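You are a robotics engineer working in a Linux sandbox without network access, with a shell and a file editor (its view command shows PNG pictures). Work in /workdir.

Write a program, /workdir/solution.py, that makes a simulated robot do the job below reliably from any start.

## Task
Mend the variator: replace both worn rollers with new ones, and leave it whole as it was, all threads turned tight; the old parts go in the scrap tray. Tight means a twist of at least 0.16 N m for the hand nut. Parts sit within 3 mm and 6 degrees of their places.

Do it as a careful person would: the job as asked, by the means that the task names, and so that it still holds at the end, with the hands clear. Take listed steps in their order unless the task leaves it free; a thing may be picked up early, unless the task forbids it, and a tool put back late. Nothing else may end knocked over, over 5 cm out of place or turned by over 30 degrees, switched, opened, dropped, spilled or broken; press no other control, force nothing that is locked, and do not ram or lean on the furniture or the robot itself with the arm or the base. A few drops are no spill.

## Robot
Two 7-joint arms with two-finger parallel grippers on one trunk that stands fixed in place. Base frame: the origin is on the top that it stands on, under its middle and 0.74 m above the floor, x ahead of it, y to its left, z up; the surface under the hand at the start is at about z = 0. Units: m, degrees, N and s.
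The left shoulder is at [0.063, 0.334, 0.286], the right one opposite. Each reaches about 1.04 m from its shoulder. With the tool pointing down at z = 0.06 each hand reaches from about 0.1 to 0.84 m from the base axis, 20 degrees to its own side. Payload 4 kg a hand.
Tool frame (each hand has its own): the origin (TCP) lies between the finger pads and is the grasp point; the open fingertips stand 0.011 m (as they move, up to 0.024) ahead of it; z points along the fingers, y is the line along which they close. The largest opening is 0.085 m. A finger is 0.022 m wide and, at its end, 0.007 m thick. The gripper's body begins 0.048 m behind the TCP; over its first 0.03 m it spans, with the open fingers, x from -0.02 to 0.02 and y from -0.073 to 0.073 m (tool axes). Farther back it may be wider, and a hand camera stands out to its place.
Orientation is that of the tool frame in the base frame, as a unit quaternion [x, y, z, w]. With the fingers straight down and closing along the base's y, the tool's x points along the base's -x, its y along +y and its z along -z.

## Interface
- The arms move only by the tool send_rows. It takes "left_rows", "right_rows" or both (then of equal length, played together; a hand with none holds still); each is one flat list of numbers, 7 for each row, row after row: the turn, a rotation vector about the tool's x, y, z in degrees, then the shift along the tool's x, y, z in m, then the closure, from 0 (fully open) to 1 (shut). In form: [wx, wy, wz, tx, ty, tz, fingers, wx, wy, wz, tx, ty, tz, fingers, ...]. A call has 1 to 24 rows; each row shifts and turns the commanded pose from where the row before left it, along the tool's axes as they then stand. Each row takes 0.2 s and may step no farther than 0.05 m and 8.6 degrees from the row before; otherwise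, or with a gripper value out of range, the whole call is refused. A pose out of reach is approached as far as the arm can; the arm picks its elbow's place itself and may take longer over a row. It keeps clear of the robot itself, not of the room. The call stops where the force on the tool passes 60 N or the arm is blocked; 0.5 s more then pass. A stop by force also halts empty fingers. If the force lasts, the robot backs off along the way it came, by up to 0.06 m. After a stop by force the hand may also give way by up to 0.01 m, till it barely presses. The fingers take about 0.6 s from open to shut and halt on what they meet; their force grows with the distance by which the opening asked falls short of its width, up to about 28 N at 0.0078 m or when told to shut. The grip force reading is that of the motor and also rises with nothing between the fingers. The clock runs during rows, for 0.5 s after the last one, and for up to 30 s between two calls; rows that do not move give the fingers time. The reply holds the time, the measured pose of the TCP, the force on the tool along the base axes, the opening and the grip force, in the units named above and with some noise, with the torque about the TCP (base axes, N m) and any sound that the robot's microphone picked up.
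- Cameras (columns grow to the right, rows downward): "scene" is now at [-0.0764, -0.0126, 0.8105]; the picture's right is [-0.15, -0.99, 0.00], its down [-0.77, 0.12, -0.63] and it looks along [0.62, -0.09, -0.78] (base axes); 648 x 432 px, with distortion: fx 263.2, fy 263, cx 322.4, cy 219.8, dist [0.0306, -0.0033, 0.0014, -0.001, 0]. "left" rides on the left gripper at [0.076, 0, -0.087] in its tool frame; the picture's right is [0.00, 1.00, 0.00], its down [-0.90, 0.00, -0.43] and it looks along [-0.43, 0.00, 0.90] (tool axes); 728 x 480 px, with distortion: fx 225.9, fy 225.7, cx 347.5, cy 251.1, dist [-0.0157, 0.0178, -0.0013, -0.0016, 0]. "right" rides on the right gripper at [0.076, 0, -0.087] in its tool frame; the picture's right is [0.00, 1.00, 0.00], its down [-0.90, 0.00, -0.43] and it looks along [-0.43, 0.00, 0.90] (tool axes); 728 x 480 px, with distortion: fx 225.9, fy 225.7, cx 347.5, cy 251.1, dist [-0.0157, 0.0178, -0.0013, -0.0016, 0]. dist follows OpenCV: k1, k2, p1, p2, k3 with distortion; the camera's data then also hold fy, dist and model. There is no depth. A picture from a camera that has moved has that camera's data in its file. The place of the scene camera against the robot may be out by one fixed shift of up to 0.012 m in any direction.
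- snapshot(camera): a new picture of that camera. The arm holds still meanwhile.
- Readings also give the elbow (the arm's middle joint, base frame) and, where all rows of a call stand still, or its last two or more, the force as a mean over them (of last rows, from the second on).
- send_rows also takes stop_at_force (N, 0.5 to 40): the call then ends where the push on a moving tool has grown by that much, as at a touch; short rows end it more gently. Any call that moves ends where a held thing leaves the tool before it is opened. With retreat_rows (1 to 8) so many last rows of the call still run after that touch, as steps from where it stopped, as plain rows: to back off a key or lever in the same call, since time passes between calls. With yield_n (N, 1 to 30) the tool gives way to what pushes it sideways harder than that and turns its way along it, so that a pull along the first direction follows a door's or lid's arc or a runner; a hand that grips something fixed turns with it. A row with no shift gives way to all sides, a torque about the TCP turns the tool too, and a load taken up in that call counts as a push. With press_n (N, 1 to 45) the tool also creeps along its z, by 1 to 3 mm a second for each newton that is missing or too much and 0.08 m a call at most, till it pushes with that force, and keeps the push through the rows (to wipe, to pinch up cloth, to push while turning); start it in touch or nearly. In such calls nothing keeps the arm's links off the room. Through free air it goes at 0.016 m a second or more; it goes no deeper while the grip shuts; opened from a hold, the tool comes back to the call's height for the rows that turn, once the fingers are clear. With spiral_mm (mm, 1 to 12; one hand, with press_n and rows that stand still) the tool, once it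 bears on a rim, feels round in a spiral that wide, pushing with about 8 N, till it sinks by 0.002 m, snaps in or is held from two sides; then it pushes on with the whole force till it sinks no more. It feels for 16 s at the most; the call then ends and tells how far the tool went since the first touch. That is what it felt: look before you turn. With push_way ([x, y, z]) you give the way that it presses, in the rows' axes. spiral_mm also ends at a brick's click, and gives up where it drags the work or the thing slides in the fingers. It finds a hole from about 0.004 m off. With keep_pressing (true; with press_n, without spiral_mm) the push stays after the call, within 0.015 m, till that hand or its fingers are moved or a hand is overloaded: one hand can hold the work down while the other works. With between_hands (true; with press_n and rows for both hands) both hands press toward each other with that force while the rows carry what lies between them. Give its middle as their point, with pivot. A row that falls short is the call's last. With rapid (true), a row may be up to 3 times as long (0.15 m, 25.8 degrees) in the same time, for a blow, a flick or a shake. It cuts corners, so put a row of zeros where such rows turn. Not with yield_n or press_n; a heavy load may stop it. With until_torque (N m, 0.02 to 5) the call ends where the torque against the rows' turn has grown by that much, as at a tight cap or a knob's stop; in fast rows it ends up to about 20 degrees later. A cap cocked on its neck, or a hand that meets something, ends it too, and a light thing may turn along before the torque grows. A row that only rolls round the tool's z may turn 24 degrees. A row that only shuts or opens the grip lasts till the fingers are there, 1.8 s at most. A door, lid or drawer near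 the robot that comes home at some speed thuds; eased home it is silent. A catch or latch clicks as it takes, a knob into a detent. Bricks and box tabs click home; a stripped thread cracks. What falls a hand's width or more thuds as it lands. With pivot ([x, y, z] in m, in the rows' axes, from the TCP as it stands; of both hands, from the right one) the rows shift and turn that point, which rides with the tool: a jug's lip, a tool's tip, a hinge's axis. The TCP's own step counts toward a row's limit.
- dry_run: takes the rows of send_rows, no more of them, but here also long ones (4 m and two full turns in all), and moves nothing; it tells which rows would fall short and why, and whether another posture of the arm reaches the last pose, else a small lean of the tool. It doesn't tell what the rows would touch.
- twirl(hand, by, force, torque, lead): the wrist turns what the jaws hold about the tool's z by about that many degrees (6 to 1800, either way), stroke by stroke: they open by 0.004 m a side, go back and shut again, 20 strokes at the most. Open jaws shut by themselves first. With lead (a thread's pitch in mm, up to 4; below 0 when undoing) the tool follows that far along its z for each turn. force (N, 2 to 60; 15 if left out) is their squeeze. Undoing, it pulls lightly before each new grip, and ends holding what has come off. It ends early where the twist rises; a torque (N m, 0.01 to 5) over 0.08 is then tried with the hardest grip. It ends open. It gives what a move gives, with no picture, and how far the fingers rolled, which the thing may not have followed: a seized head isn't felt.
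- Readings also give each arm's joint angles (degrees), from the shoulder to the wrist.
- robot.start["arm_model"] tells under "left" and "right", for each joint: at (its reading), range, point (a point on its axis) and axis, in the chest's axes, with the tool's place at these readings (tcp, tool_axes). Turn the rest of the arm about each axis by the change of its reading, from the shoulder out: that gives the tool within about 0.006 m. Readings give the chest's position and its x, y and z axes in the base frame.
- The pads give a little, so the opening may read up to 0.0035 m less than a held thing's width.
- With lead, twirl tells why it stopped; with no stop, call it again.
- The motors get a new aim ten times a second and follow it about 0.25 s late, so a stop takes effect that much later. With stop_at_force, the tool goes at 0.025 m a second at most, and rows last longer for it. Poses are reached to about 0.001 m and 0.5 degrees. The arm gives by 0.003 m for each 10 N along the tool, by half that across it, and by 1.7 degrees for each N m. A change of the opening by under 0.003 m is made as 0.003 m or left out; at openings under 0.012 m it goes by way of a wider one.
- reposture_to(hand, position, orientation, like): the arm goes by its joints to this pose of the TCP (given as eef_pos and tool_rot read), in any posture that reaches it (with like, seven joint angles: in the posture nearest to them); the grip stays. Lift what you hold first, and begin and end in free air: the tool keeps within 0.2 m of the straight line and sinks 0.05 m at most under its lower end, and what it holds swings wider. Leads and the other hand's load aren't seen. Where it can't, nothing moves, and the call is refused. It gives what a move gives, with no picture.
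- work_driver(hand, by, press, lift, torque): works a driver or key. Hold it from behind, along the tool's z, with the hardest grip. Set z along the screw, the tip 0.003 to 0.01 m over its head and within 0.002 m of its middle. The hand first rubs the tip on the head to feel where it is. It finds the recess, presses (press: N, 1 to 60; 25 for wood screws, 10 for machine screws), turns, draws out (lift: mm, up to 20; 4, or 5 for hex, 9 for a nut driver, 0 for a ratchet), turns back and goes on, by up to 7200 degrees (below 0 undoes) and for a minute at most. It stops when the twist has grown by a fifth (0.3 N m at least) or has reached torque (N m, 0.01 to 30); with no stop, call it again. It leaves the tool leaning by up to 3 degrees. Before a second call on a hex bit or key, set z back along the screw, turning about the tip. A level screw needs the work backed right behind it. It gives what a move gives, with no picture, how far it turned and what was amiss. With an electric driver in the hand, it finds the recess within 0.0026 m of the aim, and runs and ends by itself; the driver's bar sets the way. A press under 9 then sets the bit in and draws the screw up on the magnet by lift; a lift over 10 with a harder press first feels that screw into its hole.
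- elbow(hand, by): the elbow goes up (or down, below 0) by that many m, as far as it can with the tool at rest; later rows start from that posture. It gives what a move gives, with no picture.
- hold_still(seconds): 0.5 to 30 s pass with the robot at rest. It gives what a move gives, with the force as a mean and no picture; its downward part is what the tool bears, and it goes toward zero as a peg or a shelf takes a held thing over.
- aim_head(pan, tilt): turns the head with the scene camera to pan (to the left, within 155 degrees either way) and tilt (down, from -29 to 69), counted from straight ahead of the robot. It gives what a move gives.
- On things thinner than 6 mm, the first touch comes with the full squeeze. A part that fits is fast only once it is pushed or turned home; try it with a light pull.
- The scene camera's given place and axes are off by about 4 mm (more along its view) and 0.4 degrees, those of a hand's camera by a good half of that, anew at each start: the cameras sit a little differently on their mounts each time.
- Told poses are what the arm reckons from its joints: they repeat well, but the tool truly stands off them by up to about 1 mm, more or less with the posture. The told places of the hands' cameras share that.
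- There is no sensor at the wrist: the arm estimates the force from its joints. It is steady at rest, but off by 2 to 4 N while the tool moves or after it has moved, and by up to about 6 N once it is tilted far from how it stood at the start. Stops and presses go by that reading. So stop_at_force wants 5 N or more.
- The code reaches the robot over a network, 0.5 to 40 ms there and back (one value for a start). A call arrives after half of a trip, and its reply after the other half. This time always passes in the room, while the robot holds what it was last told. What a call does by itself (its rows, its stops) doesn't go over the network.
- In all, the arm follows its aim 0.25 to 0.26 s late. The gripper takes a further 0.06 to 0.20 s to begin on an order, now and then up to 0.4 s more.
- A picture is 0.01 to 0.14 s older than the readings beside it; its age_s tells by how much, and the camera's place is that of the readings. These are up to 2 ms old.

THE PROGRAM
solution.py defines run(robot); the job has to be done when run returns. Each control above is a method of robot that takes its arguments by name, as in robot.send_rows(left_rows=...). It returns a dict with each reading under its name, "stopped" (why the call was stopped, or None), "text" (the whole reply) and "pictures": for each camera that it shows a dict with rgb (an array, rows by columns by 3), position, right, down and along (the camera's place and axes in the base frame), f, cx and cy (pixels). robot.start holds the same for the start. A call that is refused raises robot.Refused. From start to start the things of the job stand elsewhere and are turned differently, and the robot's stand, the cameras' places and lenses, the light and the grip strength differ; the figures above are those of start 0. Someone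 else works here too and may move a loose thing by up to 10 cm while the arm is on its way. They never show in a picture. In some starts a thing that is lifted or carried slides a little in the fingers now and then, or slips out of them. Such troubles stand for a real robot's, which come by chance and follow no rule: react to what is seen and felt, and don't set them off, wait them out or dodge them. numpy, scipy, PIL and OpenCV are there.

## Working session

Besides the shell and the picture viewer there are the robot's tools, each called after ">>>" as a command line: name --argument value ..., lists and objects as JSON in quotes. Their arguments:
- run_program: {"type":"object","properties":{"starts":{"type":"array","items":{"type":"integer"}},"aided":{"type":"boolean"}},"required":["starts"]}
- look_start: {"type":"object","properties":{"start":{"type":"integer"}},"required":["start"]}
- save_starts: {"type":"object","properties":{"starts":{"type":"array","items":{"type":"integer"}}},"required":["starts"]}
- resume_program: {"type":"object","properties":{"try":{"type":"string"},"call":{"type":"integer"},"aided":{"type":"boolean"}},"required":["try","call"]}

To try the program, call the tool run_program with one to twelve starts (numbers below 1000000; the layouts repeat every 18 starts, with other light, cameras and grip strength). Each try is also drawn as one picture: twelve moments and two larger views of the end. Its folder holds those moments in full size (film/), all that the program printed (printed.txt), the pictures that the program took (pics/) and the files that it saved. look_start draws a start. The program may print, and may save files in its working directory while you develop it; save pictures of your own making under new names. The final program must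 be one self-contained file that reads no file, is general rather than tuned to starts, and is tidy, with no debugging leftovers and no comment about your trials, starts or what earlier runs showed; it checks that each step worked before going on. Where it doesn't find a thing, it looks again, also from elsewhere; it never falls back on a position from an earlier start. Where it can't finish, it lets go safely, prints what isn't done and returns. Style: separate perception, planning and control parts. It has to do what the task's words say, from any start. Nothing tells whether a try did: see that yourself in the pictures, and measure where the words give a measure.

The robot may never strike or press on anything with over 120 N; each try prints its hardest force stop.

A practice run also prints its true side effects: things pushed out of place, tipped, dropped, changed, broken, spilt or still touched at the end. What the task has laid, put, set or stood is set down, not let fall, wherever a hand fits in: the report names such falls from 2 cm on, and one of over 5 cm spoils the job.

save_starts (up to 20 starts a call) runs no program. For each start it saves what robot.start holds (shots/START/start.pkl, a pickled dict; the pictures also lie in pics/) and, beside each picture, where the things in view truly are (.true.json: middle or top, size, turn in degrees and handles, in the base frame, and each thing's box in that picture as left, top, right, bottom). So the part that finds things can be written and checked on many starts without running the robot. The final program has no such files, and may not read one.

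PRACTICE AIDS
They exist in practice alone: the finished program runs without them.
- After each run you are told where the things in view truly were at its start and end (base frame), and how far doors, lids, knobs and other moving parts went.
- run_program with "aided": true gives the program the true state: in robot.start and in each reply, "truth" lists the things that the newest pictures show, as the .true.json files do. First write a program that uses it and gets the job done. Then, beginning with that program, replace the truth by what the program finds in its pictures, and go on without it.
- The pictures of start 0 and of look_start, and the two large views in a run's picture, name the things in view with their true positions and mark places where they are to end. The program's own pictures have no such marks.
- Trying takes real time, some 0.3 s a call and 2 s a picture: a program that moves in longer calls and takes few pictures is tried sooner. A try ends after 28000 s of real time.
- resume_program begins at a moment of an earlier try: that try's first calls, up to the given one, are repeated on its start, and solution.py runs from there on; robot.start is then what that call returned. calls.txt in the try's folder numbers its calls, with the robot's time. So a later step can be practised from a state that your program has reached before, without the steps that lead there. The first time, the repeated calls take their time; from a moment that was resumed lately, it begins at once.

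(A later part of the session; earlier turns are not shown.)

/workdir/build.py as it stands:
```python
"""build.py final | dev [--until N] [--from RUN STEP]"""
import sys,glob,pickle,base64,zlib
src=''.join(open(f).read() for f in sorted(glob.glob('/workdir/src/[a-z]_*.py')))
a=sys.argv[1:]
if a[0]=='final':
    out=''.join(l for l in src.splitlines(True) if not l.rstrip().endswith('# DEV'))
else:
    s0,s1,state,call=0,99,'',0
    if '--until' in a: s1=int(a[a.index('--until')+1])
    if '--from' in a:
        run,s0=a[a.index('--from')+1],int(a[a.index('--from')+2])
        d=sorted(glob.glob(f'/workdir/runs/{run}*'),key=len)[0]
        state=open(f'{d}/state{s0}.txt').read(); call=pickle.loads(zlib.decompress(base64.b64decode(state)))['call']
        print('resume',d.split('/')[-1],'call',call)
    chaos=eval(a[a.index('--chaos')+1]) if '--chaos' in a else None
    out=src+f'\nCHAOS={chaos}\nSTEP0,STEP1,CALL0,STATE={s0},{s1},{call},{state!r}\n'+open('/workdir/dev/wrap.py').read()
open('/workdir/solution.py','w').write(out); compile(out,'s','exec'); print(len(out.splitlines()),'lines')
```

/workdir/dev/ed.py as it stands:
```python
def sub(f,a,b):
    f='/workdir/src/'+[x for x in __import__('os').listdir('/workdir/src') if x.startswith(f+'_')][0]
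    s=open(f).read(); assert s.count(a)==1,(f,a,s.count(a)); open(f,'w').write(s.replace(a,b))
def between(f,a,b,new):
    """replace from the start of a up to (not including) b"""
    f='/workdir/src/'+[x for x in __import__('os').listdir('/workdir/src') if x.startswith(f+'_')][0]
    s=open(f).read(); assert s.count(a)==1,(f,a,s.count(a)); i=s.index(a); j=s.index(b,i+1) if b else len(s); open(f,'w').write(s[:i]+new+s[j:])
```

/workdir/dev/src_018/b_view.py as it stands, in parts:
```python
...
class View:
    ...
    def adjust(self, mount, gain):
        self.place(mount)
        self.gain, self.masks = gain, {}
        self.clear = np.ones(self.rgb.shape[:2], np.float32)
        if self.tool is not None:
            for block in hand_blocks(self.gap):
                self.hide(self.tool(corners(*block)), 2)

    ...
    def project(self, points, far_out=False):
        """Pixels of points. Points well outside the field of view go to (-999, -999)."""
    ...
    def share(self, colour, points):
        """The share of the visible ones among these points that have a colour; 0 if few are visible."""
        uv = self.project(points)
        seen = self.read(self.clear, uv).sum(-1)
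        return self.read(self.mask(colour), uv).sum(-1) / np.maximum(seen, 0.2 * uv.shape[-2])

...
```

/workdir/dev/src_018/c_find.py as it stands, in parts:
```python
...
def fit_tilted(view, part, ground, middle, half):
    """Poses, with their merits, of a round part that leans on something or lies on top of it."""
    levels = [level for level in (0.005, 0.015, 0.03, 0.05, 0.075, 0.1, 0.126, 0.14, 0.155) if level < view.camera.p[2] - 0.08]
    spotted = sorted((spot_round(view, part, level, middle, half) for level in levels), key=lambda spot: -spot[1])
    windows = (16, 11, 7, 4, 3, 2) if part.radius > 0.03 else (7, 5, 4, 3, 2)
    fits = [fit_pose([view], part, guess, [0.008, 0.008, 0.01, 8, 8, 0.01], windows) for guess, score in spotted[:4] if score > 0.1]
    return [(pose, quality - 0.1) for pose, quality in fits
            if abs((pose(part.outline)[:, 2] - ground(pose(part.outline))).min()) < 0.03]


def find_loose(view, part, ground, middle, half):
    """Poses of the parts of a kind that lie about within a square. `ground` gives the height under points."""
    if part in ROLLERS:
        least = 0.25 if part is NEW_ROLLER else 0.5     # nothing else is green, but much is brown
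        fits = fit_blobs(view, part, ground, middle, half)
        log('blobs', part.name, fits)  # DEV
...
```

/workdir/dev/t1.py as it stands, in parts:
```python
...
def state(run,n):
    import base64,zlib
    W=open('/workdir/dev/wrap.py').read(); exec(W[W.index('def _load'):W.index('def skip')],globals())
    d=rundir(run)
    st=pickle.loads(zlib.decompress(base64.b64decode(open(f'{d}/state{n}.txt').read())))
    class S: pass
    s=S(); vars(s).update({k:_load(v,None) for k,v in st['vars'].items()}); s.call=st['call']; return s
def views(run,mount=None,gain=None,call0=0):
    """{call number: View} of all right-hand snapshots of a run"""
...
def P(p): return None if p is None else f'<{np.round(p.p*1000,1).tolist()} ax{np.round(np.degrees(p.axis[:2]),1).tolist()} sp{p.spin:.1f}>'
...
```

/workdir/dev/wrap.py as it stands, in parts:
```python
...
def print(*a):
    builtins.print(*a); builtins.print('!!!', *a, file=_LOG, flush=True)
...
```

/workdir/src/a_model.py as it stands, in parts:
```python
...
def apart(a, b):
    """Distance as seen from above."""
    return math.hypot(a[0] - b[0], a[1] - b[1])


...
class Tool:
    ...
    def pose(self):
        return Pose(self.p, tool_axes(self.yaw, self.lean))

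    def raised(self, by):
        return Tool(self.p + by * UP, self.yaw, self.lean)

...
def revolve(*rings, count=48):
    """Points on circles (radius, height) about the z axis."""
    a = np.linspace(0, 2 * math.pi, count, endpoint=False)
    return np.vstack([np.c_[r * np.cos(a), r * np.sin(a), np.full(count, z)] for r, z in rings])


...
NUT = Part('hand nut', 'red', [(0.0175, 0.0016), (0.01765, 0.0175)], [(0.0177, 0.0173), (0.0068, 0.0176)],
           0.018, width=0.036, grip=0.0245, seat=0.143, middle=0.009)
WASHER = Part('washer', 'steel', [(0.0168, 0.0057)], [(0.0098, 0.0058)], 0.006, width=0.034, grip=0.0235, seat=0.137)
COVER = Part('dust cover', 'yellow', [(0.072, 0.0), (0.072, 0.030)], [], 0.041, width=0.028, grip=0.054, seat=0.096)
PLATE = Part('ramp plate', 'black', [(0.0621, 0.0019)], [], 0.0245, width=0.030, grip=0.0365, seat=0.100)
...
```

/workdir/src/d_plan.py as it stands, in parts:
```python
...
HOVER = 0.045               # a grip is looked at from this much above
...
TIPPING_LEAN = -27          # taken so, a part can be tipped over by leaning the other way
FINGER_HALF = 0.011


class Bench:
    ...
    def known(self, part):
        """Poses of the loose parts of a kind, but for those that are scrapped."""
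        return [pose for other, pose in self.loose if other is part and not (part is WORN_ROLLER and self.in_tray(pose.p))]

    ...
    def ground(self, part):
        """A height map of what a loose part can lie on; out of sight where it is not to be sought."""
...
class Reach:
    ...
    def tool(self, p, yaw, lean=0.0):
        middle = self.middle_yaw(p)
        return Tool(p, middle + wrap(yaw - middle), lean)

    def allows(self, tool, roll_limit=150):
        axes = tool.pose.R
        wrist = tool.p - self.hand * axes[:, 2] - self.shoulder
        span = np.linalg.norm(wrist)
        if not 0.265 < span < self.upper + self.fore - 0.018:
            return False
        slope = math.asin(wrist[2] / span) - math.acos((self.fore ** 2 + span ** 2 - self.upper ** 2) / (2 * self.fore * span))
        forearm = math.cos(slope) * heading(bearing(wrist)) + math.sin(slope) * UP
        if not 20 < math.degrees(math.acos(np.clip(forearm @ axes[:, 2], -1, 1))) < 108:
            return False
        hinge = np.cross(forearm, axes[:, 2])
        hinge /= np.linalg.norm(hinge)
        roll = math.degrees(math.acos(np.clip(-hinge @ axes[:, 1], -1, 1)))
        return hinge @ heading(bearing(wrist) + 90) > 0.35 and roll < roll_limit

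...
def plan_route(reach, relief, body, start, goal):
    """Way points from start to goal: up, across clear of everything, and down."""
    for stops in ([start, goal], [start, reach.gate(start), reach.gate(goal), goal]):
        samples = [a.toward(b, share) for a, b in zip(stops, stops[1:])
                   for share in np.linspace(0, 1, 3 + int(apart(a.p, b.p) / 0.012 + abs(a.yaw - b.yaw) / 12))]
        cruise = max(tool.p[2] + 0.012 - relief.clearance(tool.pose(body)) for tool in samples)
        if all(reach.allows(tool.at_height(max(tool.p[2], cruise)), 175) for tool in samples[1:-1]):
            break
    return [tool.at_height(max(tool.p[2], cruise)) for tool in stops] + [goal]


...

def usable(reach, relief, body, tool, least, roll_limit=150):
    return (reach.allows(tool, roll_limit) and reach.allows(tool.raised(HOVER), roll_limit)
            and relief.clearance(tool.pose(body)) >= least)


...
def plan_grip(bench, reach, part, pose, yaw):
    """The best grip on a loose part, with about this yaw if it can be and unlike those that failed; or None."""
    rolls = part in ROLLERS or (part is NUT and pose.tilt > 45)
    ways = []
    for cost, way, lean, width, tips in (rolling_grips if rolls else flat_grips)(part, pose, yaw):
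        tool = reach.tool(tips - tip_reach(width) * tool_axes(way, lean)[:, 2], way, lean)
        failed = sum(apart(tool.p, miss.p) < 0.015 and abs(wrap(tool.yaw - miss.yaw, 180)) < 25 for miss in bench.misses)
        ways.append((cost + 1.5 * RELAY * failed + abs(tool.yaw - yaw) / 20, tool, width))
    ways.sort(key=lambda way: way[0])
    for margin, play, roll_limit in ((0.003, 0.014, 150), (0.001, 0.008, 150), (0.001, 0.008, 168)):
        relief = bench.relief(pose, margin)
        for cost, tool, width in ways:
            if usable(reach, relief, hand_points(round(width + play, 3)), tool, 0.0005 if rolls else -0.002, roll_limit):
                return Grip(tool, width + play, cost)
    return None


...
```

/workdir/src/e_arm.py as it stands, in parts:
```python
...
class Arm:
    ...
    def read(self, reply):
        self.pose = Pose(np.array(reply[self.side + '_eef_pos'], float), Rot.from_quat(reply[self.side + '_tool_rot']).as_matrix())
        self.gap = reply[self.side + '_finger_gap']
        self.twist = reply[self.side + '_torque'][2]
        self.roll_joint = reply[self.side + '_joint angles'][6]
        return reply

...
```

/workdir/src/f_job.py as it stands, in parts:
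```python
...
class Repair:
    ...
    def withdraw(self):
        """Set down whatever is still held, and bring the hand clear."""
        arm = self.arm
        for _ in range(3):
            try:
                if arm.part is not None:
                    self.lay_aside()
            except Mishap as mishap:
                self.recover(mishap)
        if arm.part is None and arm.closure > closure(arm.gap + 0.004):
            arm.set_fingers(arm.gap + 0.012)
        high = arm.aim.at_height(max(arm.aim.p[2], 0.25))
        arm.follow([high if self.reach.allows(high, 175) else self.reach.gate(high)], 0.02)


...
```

View /workdir/v.png

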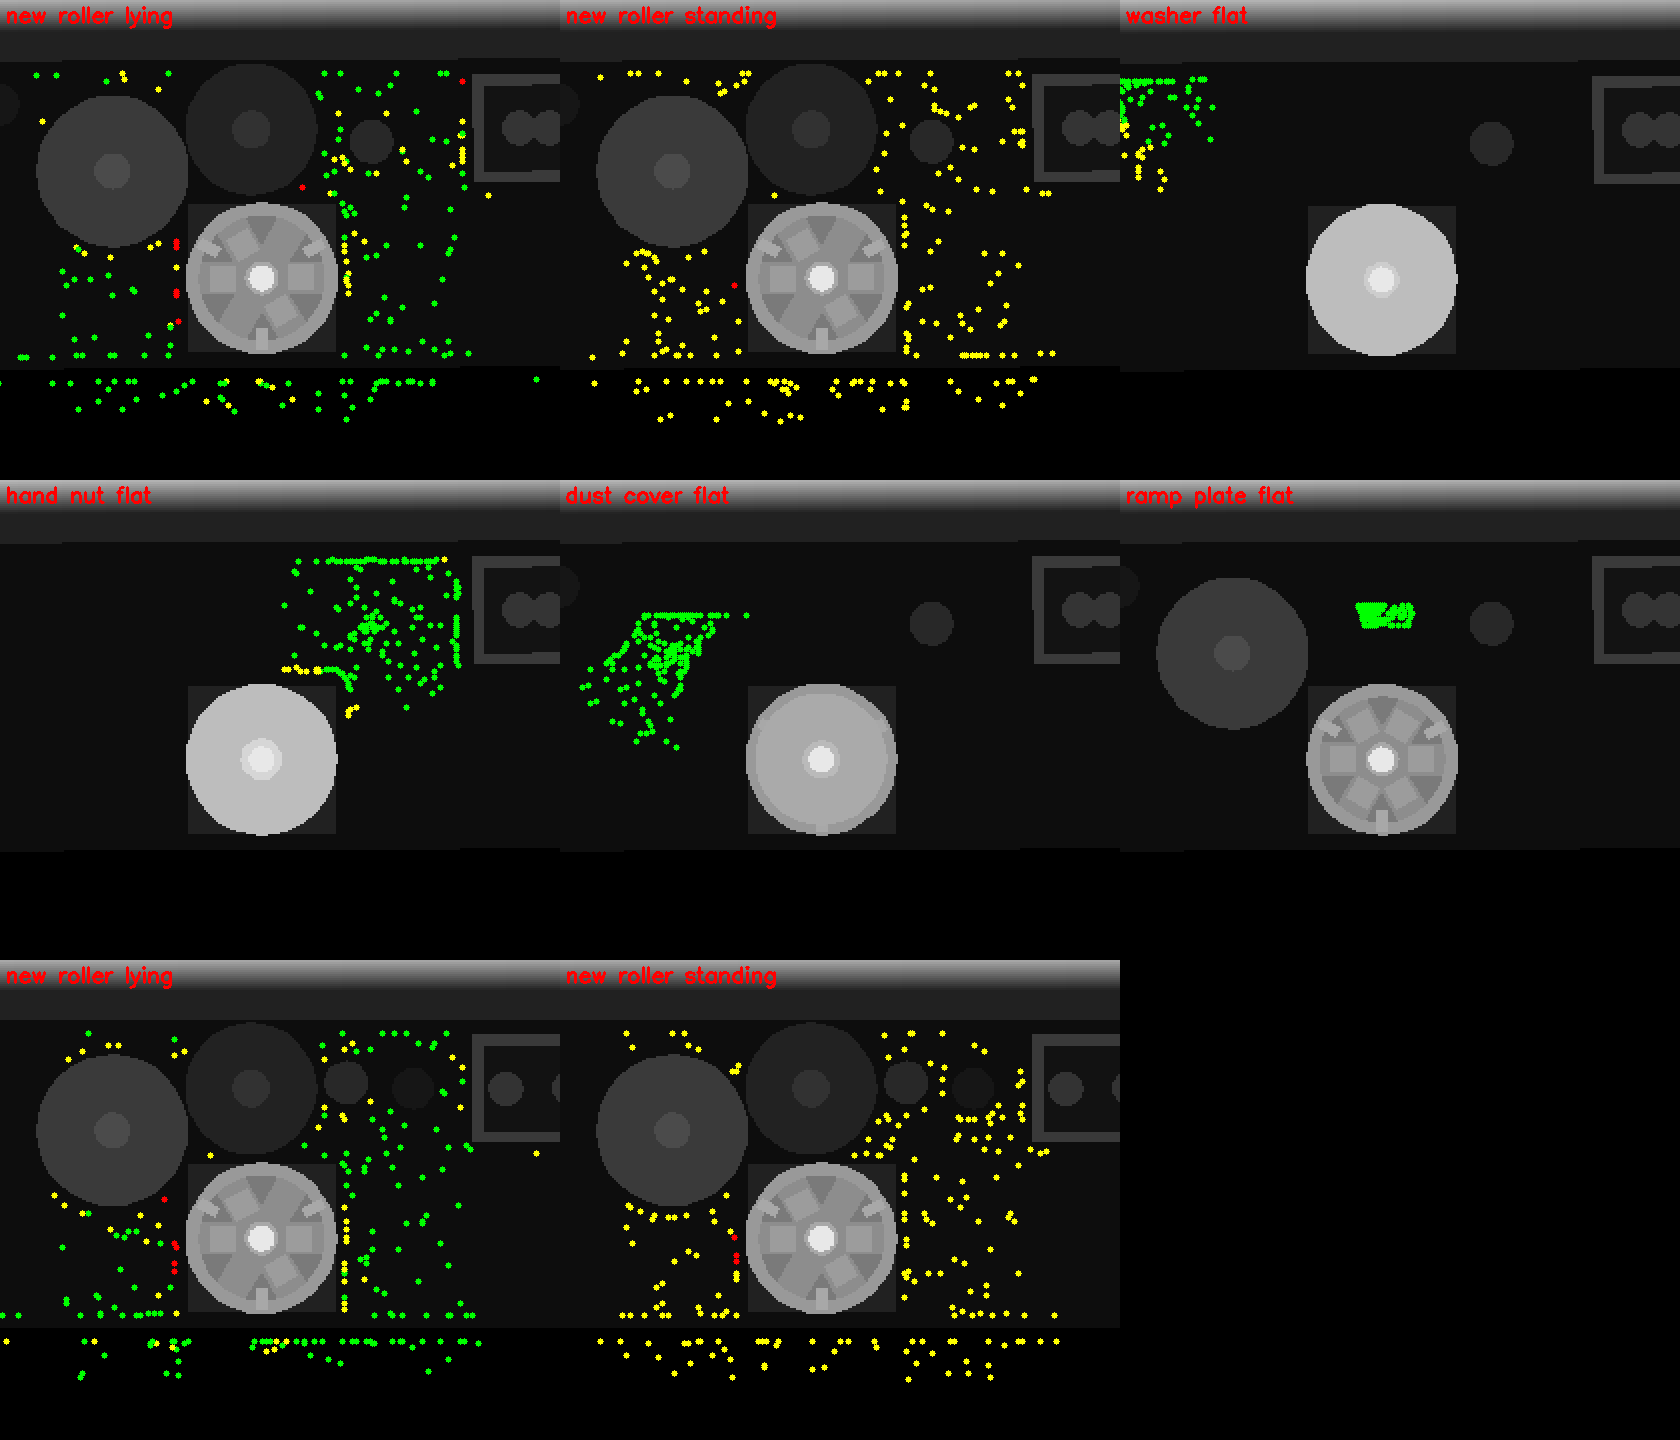

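```bash
cd /workdir; cat > /tmp/e.py <<'E'
exec(open('dev/ed.py').read())
sub('d','''def usable(reach, relief, body, tool, least, roll_limit=150):
    return (reach.allows(tool, roll_limit) and reach.allows(tool.raised(HOVER), roll_limit)''','''def usable(reach, relief, body, tool, least, limits=EASY):
    return (reach.allows(tool, limits) and reach.allows(tool.raised(HOVER), limits)''')
sub('d','''    for margin, play, roll_limit in ((0.003, 0.014, 150), (0.001, 0.008, 150), (0.001, 0.008, 168)):''','''    for margin, play, limits in ((0.003, 0.014, EASY), (0.001, 0.008, EASY), (0.001, 0.008, STRAINED)):''')
sub('d','-0.002, roll_limit):','-0.002, limits):')
sub('d','''    def allows(self, tool, roll_limit=150):
        axes = tool.pose.R''','''    def allows(self, tool, limits=EASY):
        (least_bend, most_roll), axes = limits, tool.pose.R''')
sub('d','if not 20 < math','if not least_bend < math')
sub('d','roll < roll_limit','roll < most_roll')
sub('d','cruise)), 175) for','cruise)), PASSING) for')
sub('f','allows(high, 175)','allows(high, PASSING)')
sub('d','''FINGER_HALF = 0.011''','''FINGER_HALF = 0.011
EASY, PASSING, STRAINED = (20, 150), (20, 175), (9, 168)    # the wrist's least bend and most roll''')
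E
python /tmp/e.py; python dev/gcov.py 200 | grep -E "roller|washer"
```

```text
018_start26 new roller lying no grip 6 of 200 relay 51 0.19s
018_start26 new roller standing no grip 0 of 200 relay 200 0.16s
018_start26 washer flat no grip 0 of 200 relay 87 0.13s
018_start23 new roller lying no grip 4 of 200 relay 50 0.14s
018_start23 new roller standing no grip 0 of 200 relay 200 0.16s
```

```bash
cd /workdir; cat > dev/fbench.py <<'E'
"""flat parts: wide search in the views of step 5-6, with the part's true place hidden or not"""
exec(open('/workdir/dev/t1.py').read())
import collections,time
res=collections.defaultdict(lambda:collections.Counter()); bad=[]
for run in sys.argv[1:]:
    V=views(run); s5=state(run,5); s6=state(run,6); b=s6.bench
    ks=[k for k in V if s5.call<k<s6.call+25 and V[k].gap>0.025][:5]
    for part in (PLATE,COVER,WASHER,NUT):
        true=b.known(part)[0]
        for k in ks:
            for hide in (0,1):
                v=V[k]; v.adjust(s6.mount,s6.gain)
                if hide: v.hide(true(part.outline),4)
                u=v.project(true.p); vis=(not hide) and v.read(v.clear,v.project(true(part.outline))).mean()>0.7
                got=find_loose(v,part,b.ground(part).under,v.camera.p,0.3)
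                r='none' if not got else 'right' if apart(got[0].p,true.p)<0.006 else 'WRONG'
                res[part.name,'visible' if vis else 'hidden'][r]+=1
                if got:
                    face=got[0](revolve((0.62*part.radius,part.rim+(0.006 if part is PLATE else 0)),(0.85*part.radius,part.rim)))
                    bad.append((r,part.name,run,k,P(got[0]),round(float(v.share(part.colour,face)),2)))
for k,c in sorted(res.items()): print(k,dict(c))
for x in bad:
    if x[0]=='WRONG' or x[-1]<0.9: print(*x)
E
(python dev/fbench.py 017_start9 017_start11 017_start15 017_start20 > /tmp/o1 &  python dev/fbench.py 016_start3 016_start7 018_start25 017_start22 > /tmp/o2; wait; cat /tmp/o1 /tmp/o2)
```

```text
('dust cover', 'hidden') {'right': 4, 'none': 25}
('dust cover', 'visible') {'right': 11}
('hand nut', 'hidden') {'none': 31, 'right': 2, 'WRONG': 2}
('hand nut', 'visible') {'right': 5}
('ramp plate', 'hidden') {'WRONG': 21, 'none': 10, 'right': 1}
('ramp plate', 'visible') {'WRONG': 4, 'right': 4}
('washer', 'hidden') {'none': 38, 'right': 2}
WRONG ramp plate 017_start9 71 <[519.2, -232.1, 113.3] ax[-1.2, -0.0] sp-0.0> 0.09
WRONG ramp plate 017_start9 71 <[519.5, -231.7, 113.2] ax[-0.6, 0.9] sp0.0> 0.1
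WRONG ramp plate 017_start9 84 <[520.3, -232.4, 113.0] ax[0.0, -2.0] sp0.0> 0.2
WRONG ramp plate 017_start9 84 <[517.5, -236.6, 112.2] ax[-5.7, -10.7] sp-0.5> 0.23
WRONG ramp plate 017_start9 97 <[520.3, -232.2, 113.2] ax[1.0, -1.5] sp0.0> 0.33
WRONG ramp plate 017_start9 97 <[516.5, -228.6, 117.2] ax[-5.9, 11.3] sp0.6> 0.31
WRONG ramp plate 017_start9 111 <[519.4, -231.7, 113.0] ax[-0.8, 0.4] sp0.0> 0.13
WRONG ramp plate 017_start9 111 <[519.4, -231.5, 113.1] ax[-0.7, 1.1] sp0.0> 0.14
WRONG ramp plate 017_start11 71 <[521.6, -228.4, 114.0] ax[0.3, 1.3] sp-0.0> 0.22
WRONG ramp plate 017_start11 71 <[521.5, -228.5, 114.0] ax[-0.1, 0.9] sp0.0> 0.23
WRONG ramp plate 017_start11 84 <[521.3, -225.4, 117.8] ax[3.2, 9.0] sp-0.3> 0.4
WRONG ramp plate 017_start11 97 <[521.3, -225.8, 117.6] ax[3.1, 8.7] sp-0.2> 0.48
WRONG ramp plate 017_start15 71 <[520.0, -230.7, 114.0] ax[-0.1, 1.1] sp0.0> 0.21
WRONG ramp plate 017_start15 71 <[519.7, -230.7, 114.0] ax[-0.7, 1.0] sp0.0> 0.22
WRONG ramp plate 017_start15 84 <[519.6, -235.5, 117.8] ax[2.1, -10.3] sp0.2> 0.36
WRONG ramp plate 017_start15 84 <[519.3, -227.6, 117.9] ax[1.6, 9.5] sp-0.1> 0.36
WRONG ramp plate 017_start15 97 <[519.8, -235.2, 118.0] ax[1.9, -10.1] sp0.2> 0.4
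WRONG ramp plate 017_start15 97 <[519.2, -227.4, 118.1] ax[0.6, 9.9] sp-0.1> 0.44
WRONG ramp plate 017_start15 111 <[519.6, -230.8, 113.7] ax[-1.6, 1.4] sp0.0> 0.22
WRONG ramp plate 017_start15 111 <[520.0, -230.5, 113.7] ax[-0.5, 2.4] sp0.0> 0.23
WRONG ramp plate 017_start20 71 <[517.7, -226.7, 113.1] ax[-2.0, 9.3] sp0.2> 0.08
WRONG ramp plate 017_start20 71 <[517.8, -228.1, 113.5] ax[-1.1, 3.3] sp0.0> 0.12
WRONG ramp plate 017_start20 85 <[519.2, -225.6, 116.7] ax[4.9, 8.4] sp-0.4> 0.22
right ramp plate 017_start20 98 <[508.2, -79.9, 9.1] ax[0.0, -0.0] sp0.0> 0.88
WRONG ramp plate 017_start20 98 <[517.9, -225.5, 116.9] ax[2.6, 8.3] sp-0.2> 0.27
right ramp plate 017_start20 112 <[508.1, -81.6, 9.0] ax[0.0, -0.0] sp-0.0> 0.76
WRONG ramp plate 017_start20 112 <[518.4, -228.4, 113.5] ax[1.0, 1.9] sp-0.0> 0.16
WRONG hand nut 017_start20 85 <[283.0, -71.9, 26.6] ax[36.2, 44.4] sp-129.1> 0.17
WRONG hand nut 017_start20 98 <[304.2, -87.3, 60.6] ax[35.5, 45.0] sp-144.7> 0.16
('dust cover', 'hidden') {'right': 4, 'none': 25}
('dust cover', 'visible') {'right': 11}
('hand nut', 'hidden') {'none': 28, 'right': 8}
('hand nut', 'visible') {'right': 4}
('ramp plate', 'hidden') {'WRONG': 15, 'none': 14, 'right': 1}
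('ramp plate', 'visible') {'right': 8, 'WRONG': 2}
('washer', 'hidden') {'none': 31, 'right': 3, 'WRONG': 2}
('washer', 'visible') {'none': 3, 'right': 1}
WRONG ramp plate 016_start3 72 <[521.5, -228.8, 113.4] ax[0.1, -1.0] sp0.0> 0.1
WRONG ramp plate 016_start3 72 <[521.3, -227.9, 113.4] ax[-0.4, 1.6] sp0.0> 0.1
right ramp plate 016_start3 85 <[510.9, -79.1, 9.0] ax[0.0, -0.0] sp0.0> 0.89
WRONG ramp plate 016_start3 85 <[518.9, -226.0, 117.2] ax[-4.4, 9.8] sp0.4> 0.3
right ramp plate 016_start3 98 <[510.8, -79.2, 9.0] ax[0.0, -0.0] sp0.0> 0.88
WRONG ramp plate 016_start3 98 <[520.2, -225.5, 117.1] ax[0.7, 9.3] sp-0.1> 0.31
WRONG ramp plate 016_start3 112 <[522.7, -228.8, 113.7] ax[0.1, -1.6] sp0.0> 0.21
WRONG ramp plate 016_start3 112 <[522.3, -227.8, 113.8] ax[-1.0, 1.4] sp0.0> 0.19
WRONG ramp plate 016_start7 72 <[520.6, -229.6, 113.1] ax[-2.8, 7.4] sp0.2> 0.19
WRONG ramp plate 016_start7 72 <[519.8, -229.6, 113.5] ax[-5.1, 6.9] sp0.3> 0.19
WRONG ramp plate 016_start7 85 <[520.1, -229.1, 117.5] ax[0.5, 9.0] sp-0.0> 0.42
WRONG ramp plate 016_start7 98 <[521.6, -237.7, 116.5] ax[4.3, -12.4] sp0.5> 0.38
WRONG ramp plate 016_start7 98 <[520.1, -228.8, 117.3] ax[1.1, 9.1] sp-0.1> 0.42
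WRONG ramp plate 018_start25 87 <[519.0, -232.2, 113.0] ax[-0.3, 0.5] sp0.0> 0.11
WRONG ramp plate 018_start25 87 <[519.0, -232.0, 113.1] ax[-0.4, 1.2] sp0.0> 0.12
WRONG ramp plate 018_start25 100 <[518.0, -233.3, 112.9] ax[-3.9, 0.2] sp0.0> 0.24
WRONG ramp plate 018_start25 100 <[518.6, -230.0, 116.7] ax[2.5, 8.3] sp-0.2> 0.24
WRONG ramp plate 018_start25 113 <[516.3, -231.3, 116.6] ax[-5.3, 8.7] sp0.4> 0.28
right ramp plate 018_start25 115 <[507.9, -82.4, 9.0] ax[0.0, -0.0] sp0.0> 0.89
WRONG ramp plate 018_start25 115 <[516.4, -230.9, 116.5] ax[-5.4, 10.1] sp0.5> 0.3
right ramp plate 017_start22 84 <[511.5, -80.0, 9.1] ax[0.0, -0.0] sp0.0> 0.77
right ramp plate 017_start22 98 <[511.6, -79.9, 9.1] ax[0.0, -0.0] sp0.0> 0.74
right ramp plate 017_start22 100 <[511.2, -80.1, 9.1] ax[0.0, 0.0] sp-0.0> 0.77
WRONG washer 017_start22 100 <[570.6, -101.3, 4.0] ax[-39.0, 12.9] sp7.1> 0.63
WRONG washer 017_start22 100 <[570.6, -101.3, 4.0] ax[-39.0, 12.9] sp7.1> 0.63
```

```bash
cd /workdir; cat > /tmp/e.py <<'E'
exec(open('dev/ed.py').read())
sub('c','''    return [(pose, quality - 0.1) for pose, quality in fits
            if abs((pose(part.outline)[:, 2] - ground(pose(part.outline))).min()) < 0.03]
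''','''    return [(pose, quality - 0.1) for pose, quality in fits
            if abs((pose(part.outline)[:, 2] - ground(pose(part.outline))).min()) < 0.03 and shows_face(view, part, pose)]


def shows_face(view, part, pose):
    """Whether a round part's face has its colour; the open pulley has a like rim, but shows its rollers."""
    face = pose(revolve((0.65 * part.radius, part.rim), (0.85 * part.radius, part.rim)))
    return view.share(part.colour, face) > 0.65 and view.share('green', face) < 0.05
''')
E
python /tmp/e.py; (python dev/fbench.py 017_start9 017_start11 017_start15 017_start20 > /tmp/o1 &  python dev/fbench.py 016_start3 016_start7 018_start25 017_start22 > /tmp/o2; wait; cat /tmp/o1 /tmp/o2); cat > /tmp/a.py <<'E'
exec(open('/workdir/dev/t1.py').read())
V=views('018_start25'); s=state('018_start25',7); b=s.bench
for k in [k for k in V if k>183][:7]:
    print(k,[P(p) for p in find_loose(V[k],PLATE,b.ground(PLATE).under,V[k].camera.p,0.3)])
E
python /tmp/a.py
```

```text
('dust cover', 'hidden') {'right': 4, 'none': 25}
('dust cover', 'visible') {'right': 11}
('hand nut', 'hidden') {'none': 31, 'right': 2, 'WRONG': 2}
('hand nut', 'visible') {'right': 5}
('ramp plate', 'hidden') {'none': 31, 'right': 1}
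('ramp plate', 'visible') {'right': 8}
('washer', 'hidden') {'none': 38, 'right': 2}
right ramp plate 017_start9 84 <[516.1, -87.1, 9.0] ax[0.0, -0.0] sp0.0> 0.89
right ramp plate 017_start20 98 <[508.2, -79.9, 9.1] ax[0.0, -0.0] sp0.0> 0.88
right ramp plate 017_start20 112 <[508.1, -81.6, 9.0] ax[0.0, -0.0] sp-0.0> 0.76
WRONG hand nut 017_start20 85 <[283.0, -71.9, 26.6] ax[36.2, 44.4] sp-129.1> 0.17
WRONG hand nut 017_start20 98 <[304.2, -87.3, 60.6] ax[35.5, 45.0] sp-144.7> 0.16
('dust cover', 'hidden') {'right': 4, 'none': 25}
('dust cover', 'visible') {'right': 11}
('hand nut', 'hidden') {'none': 28, 'right': 8}
('hand nut', 'visible') {'right': 4}
('ramp plate', 'hidden') {'none': 28, 'right': 2}
('ramp plate', 'visible') {'right': 10}
('washer', 'hidden') {'none': 32, 'right': 4}
('washer', 'visible') {'none': 3, 'right': 1}
right ramp plate 016_start3 85 <[510.9, -79.1, 9.0] ax[0.0, -0.0] sp0.0> 0.89
right ramp plate 016_start3 98 <[510.8, -79.2, 9.0] ax[0.0, -0.0] sp0.0> 0.88
right ramp plate 016_start3 112 <[511.4, -79.8, 9.0] ax[0.0, -0.0] sp0.0> 0.84
right ramp plate 018_start25 100 <[507.8, -82.5, 9.0] ax[0.0, -0.0] sp0.0> 0.86
right ramp plate 018_start25 115 <[507.9, -82.4, 9.0] ax[0.0, -0.0] sp0.0> 0.89
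right ramp plate 017_start22 84 <[511.5, -80.0, 9.1] ax[0.0, -0.0] sp0.0> 0.77
right ramp plate 017_start22 98 <[511.6, -79.9, 9.1] ax[0.0, -0.0] sp0.0> 0.74
right ramp plate 017_start22 100 <[511.2, -80.1, 9.1] ax[0.0, 0.0] sp-0.0> 0.77
187 []
189 []
191 []
193 []
200 []
207 []
214 []
```

```bash
cd /workdir; python build.py dev; df -h /workdir | tail -1; du -sh runs
```

```text
2138 lines
/dev/vda        252G  3.0G   79G   4% /
1.4G	runs
```

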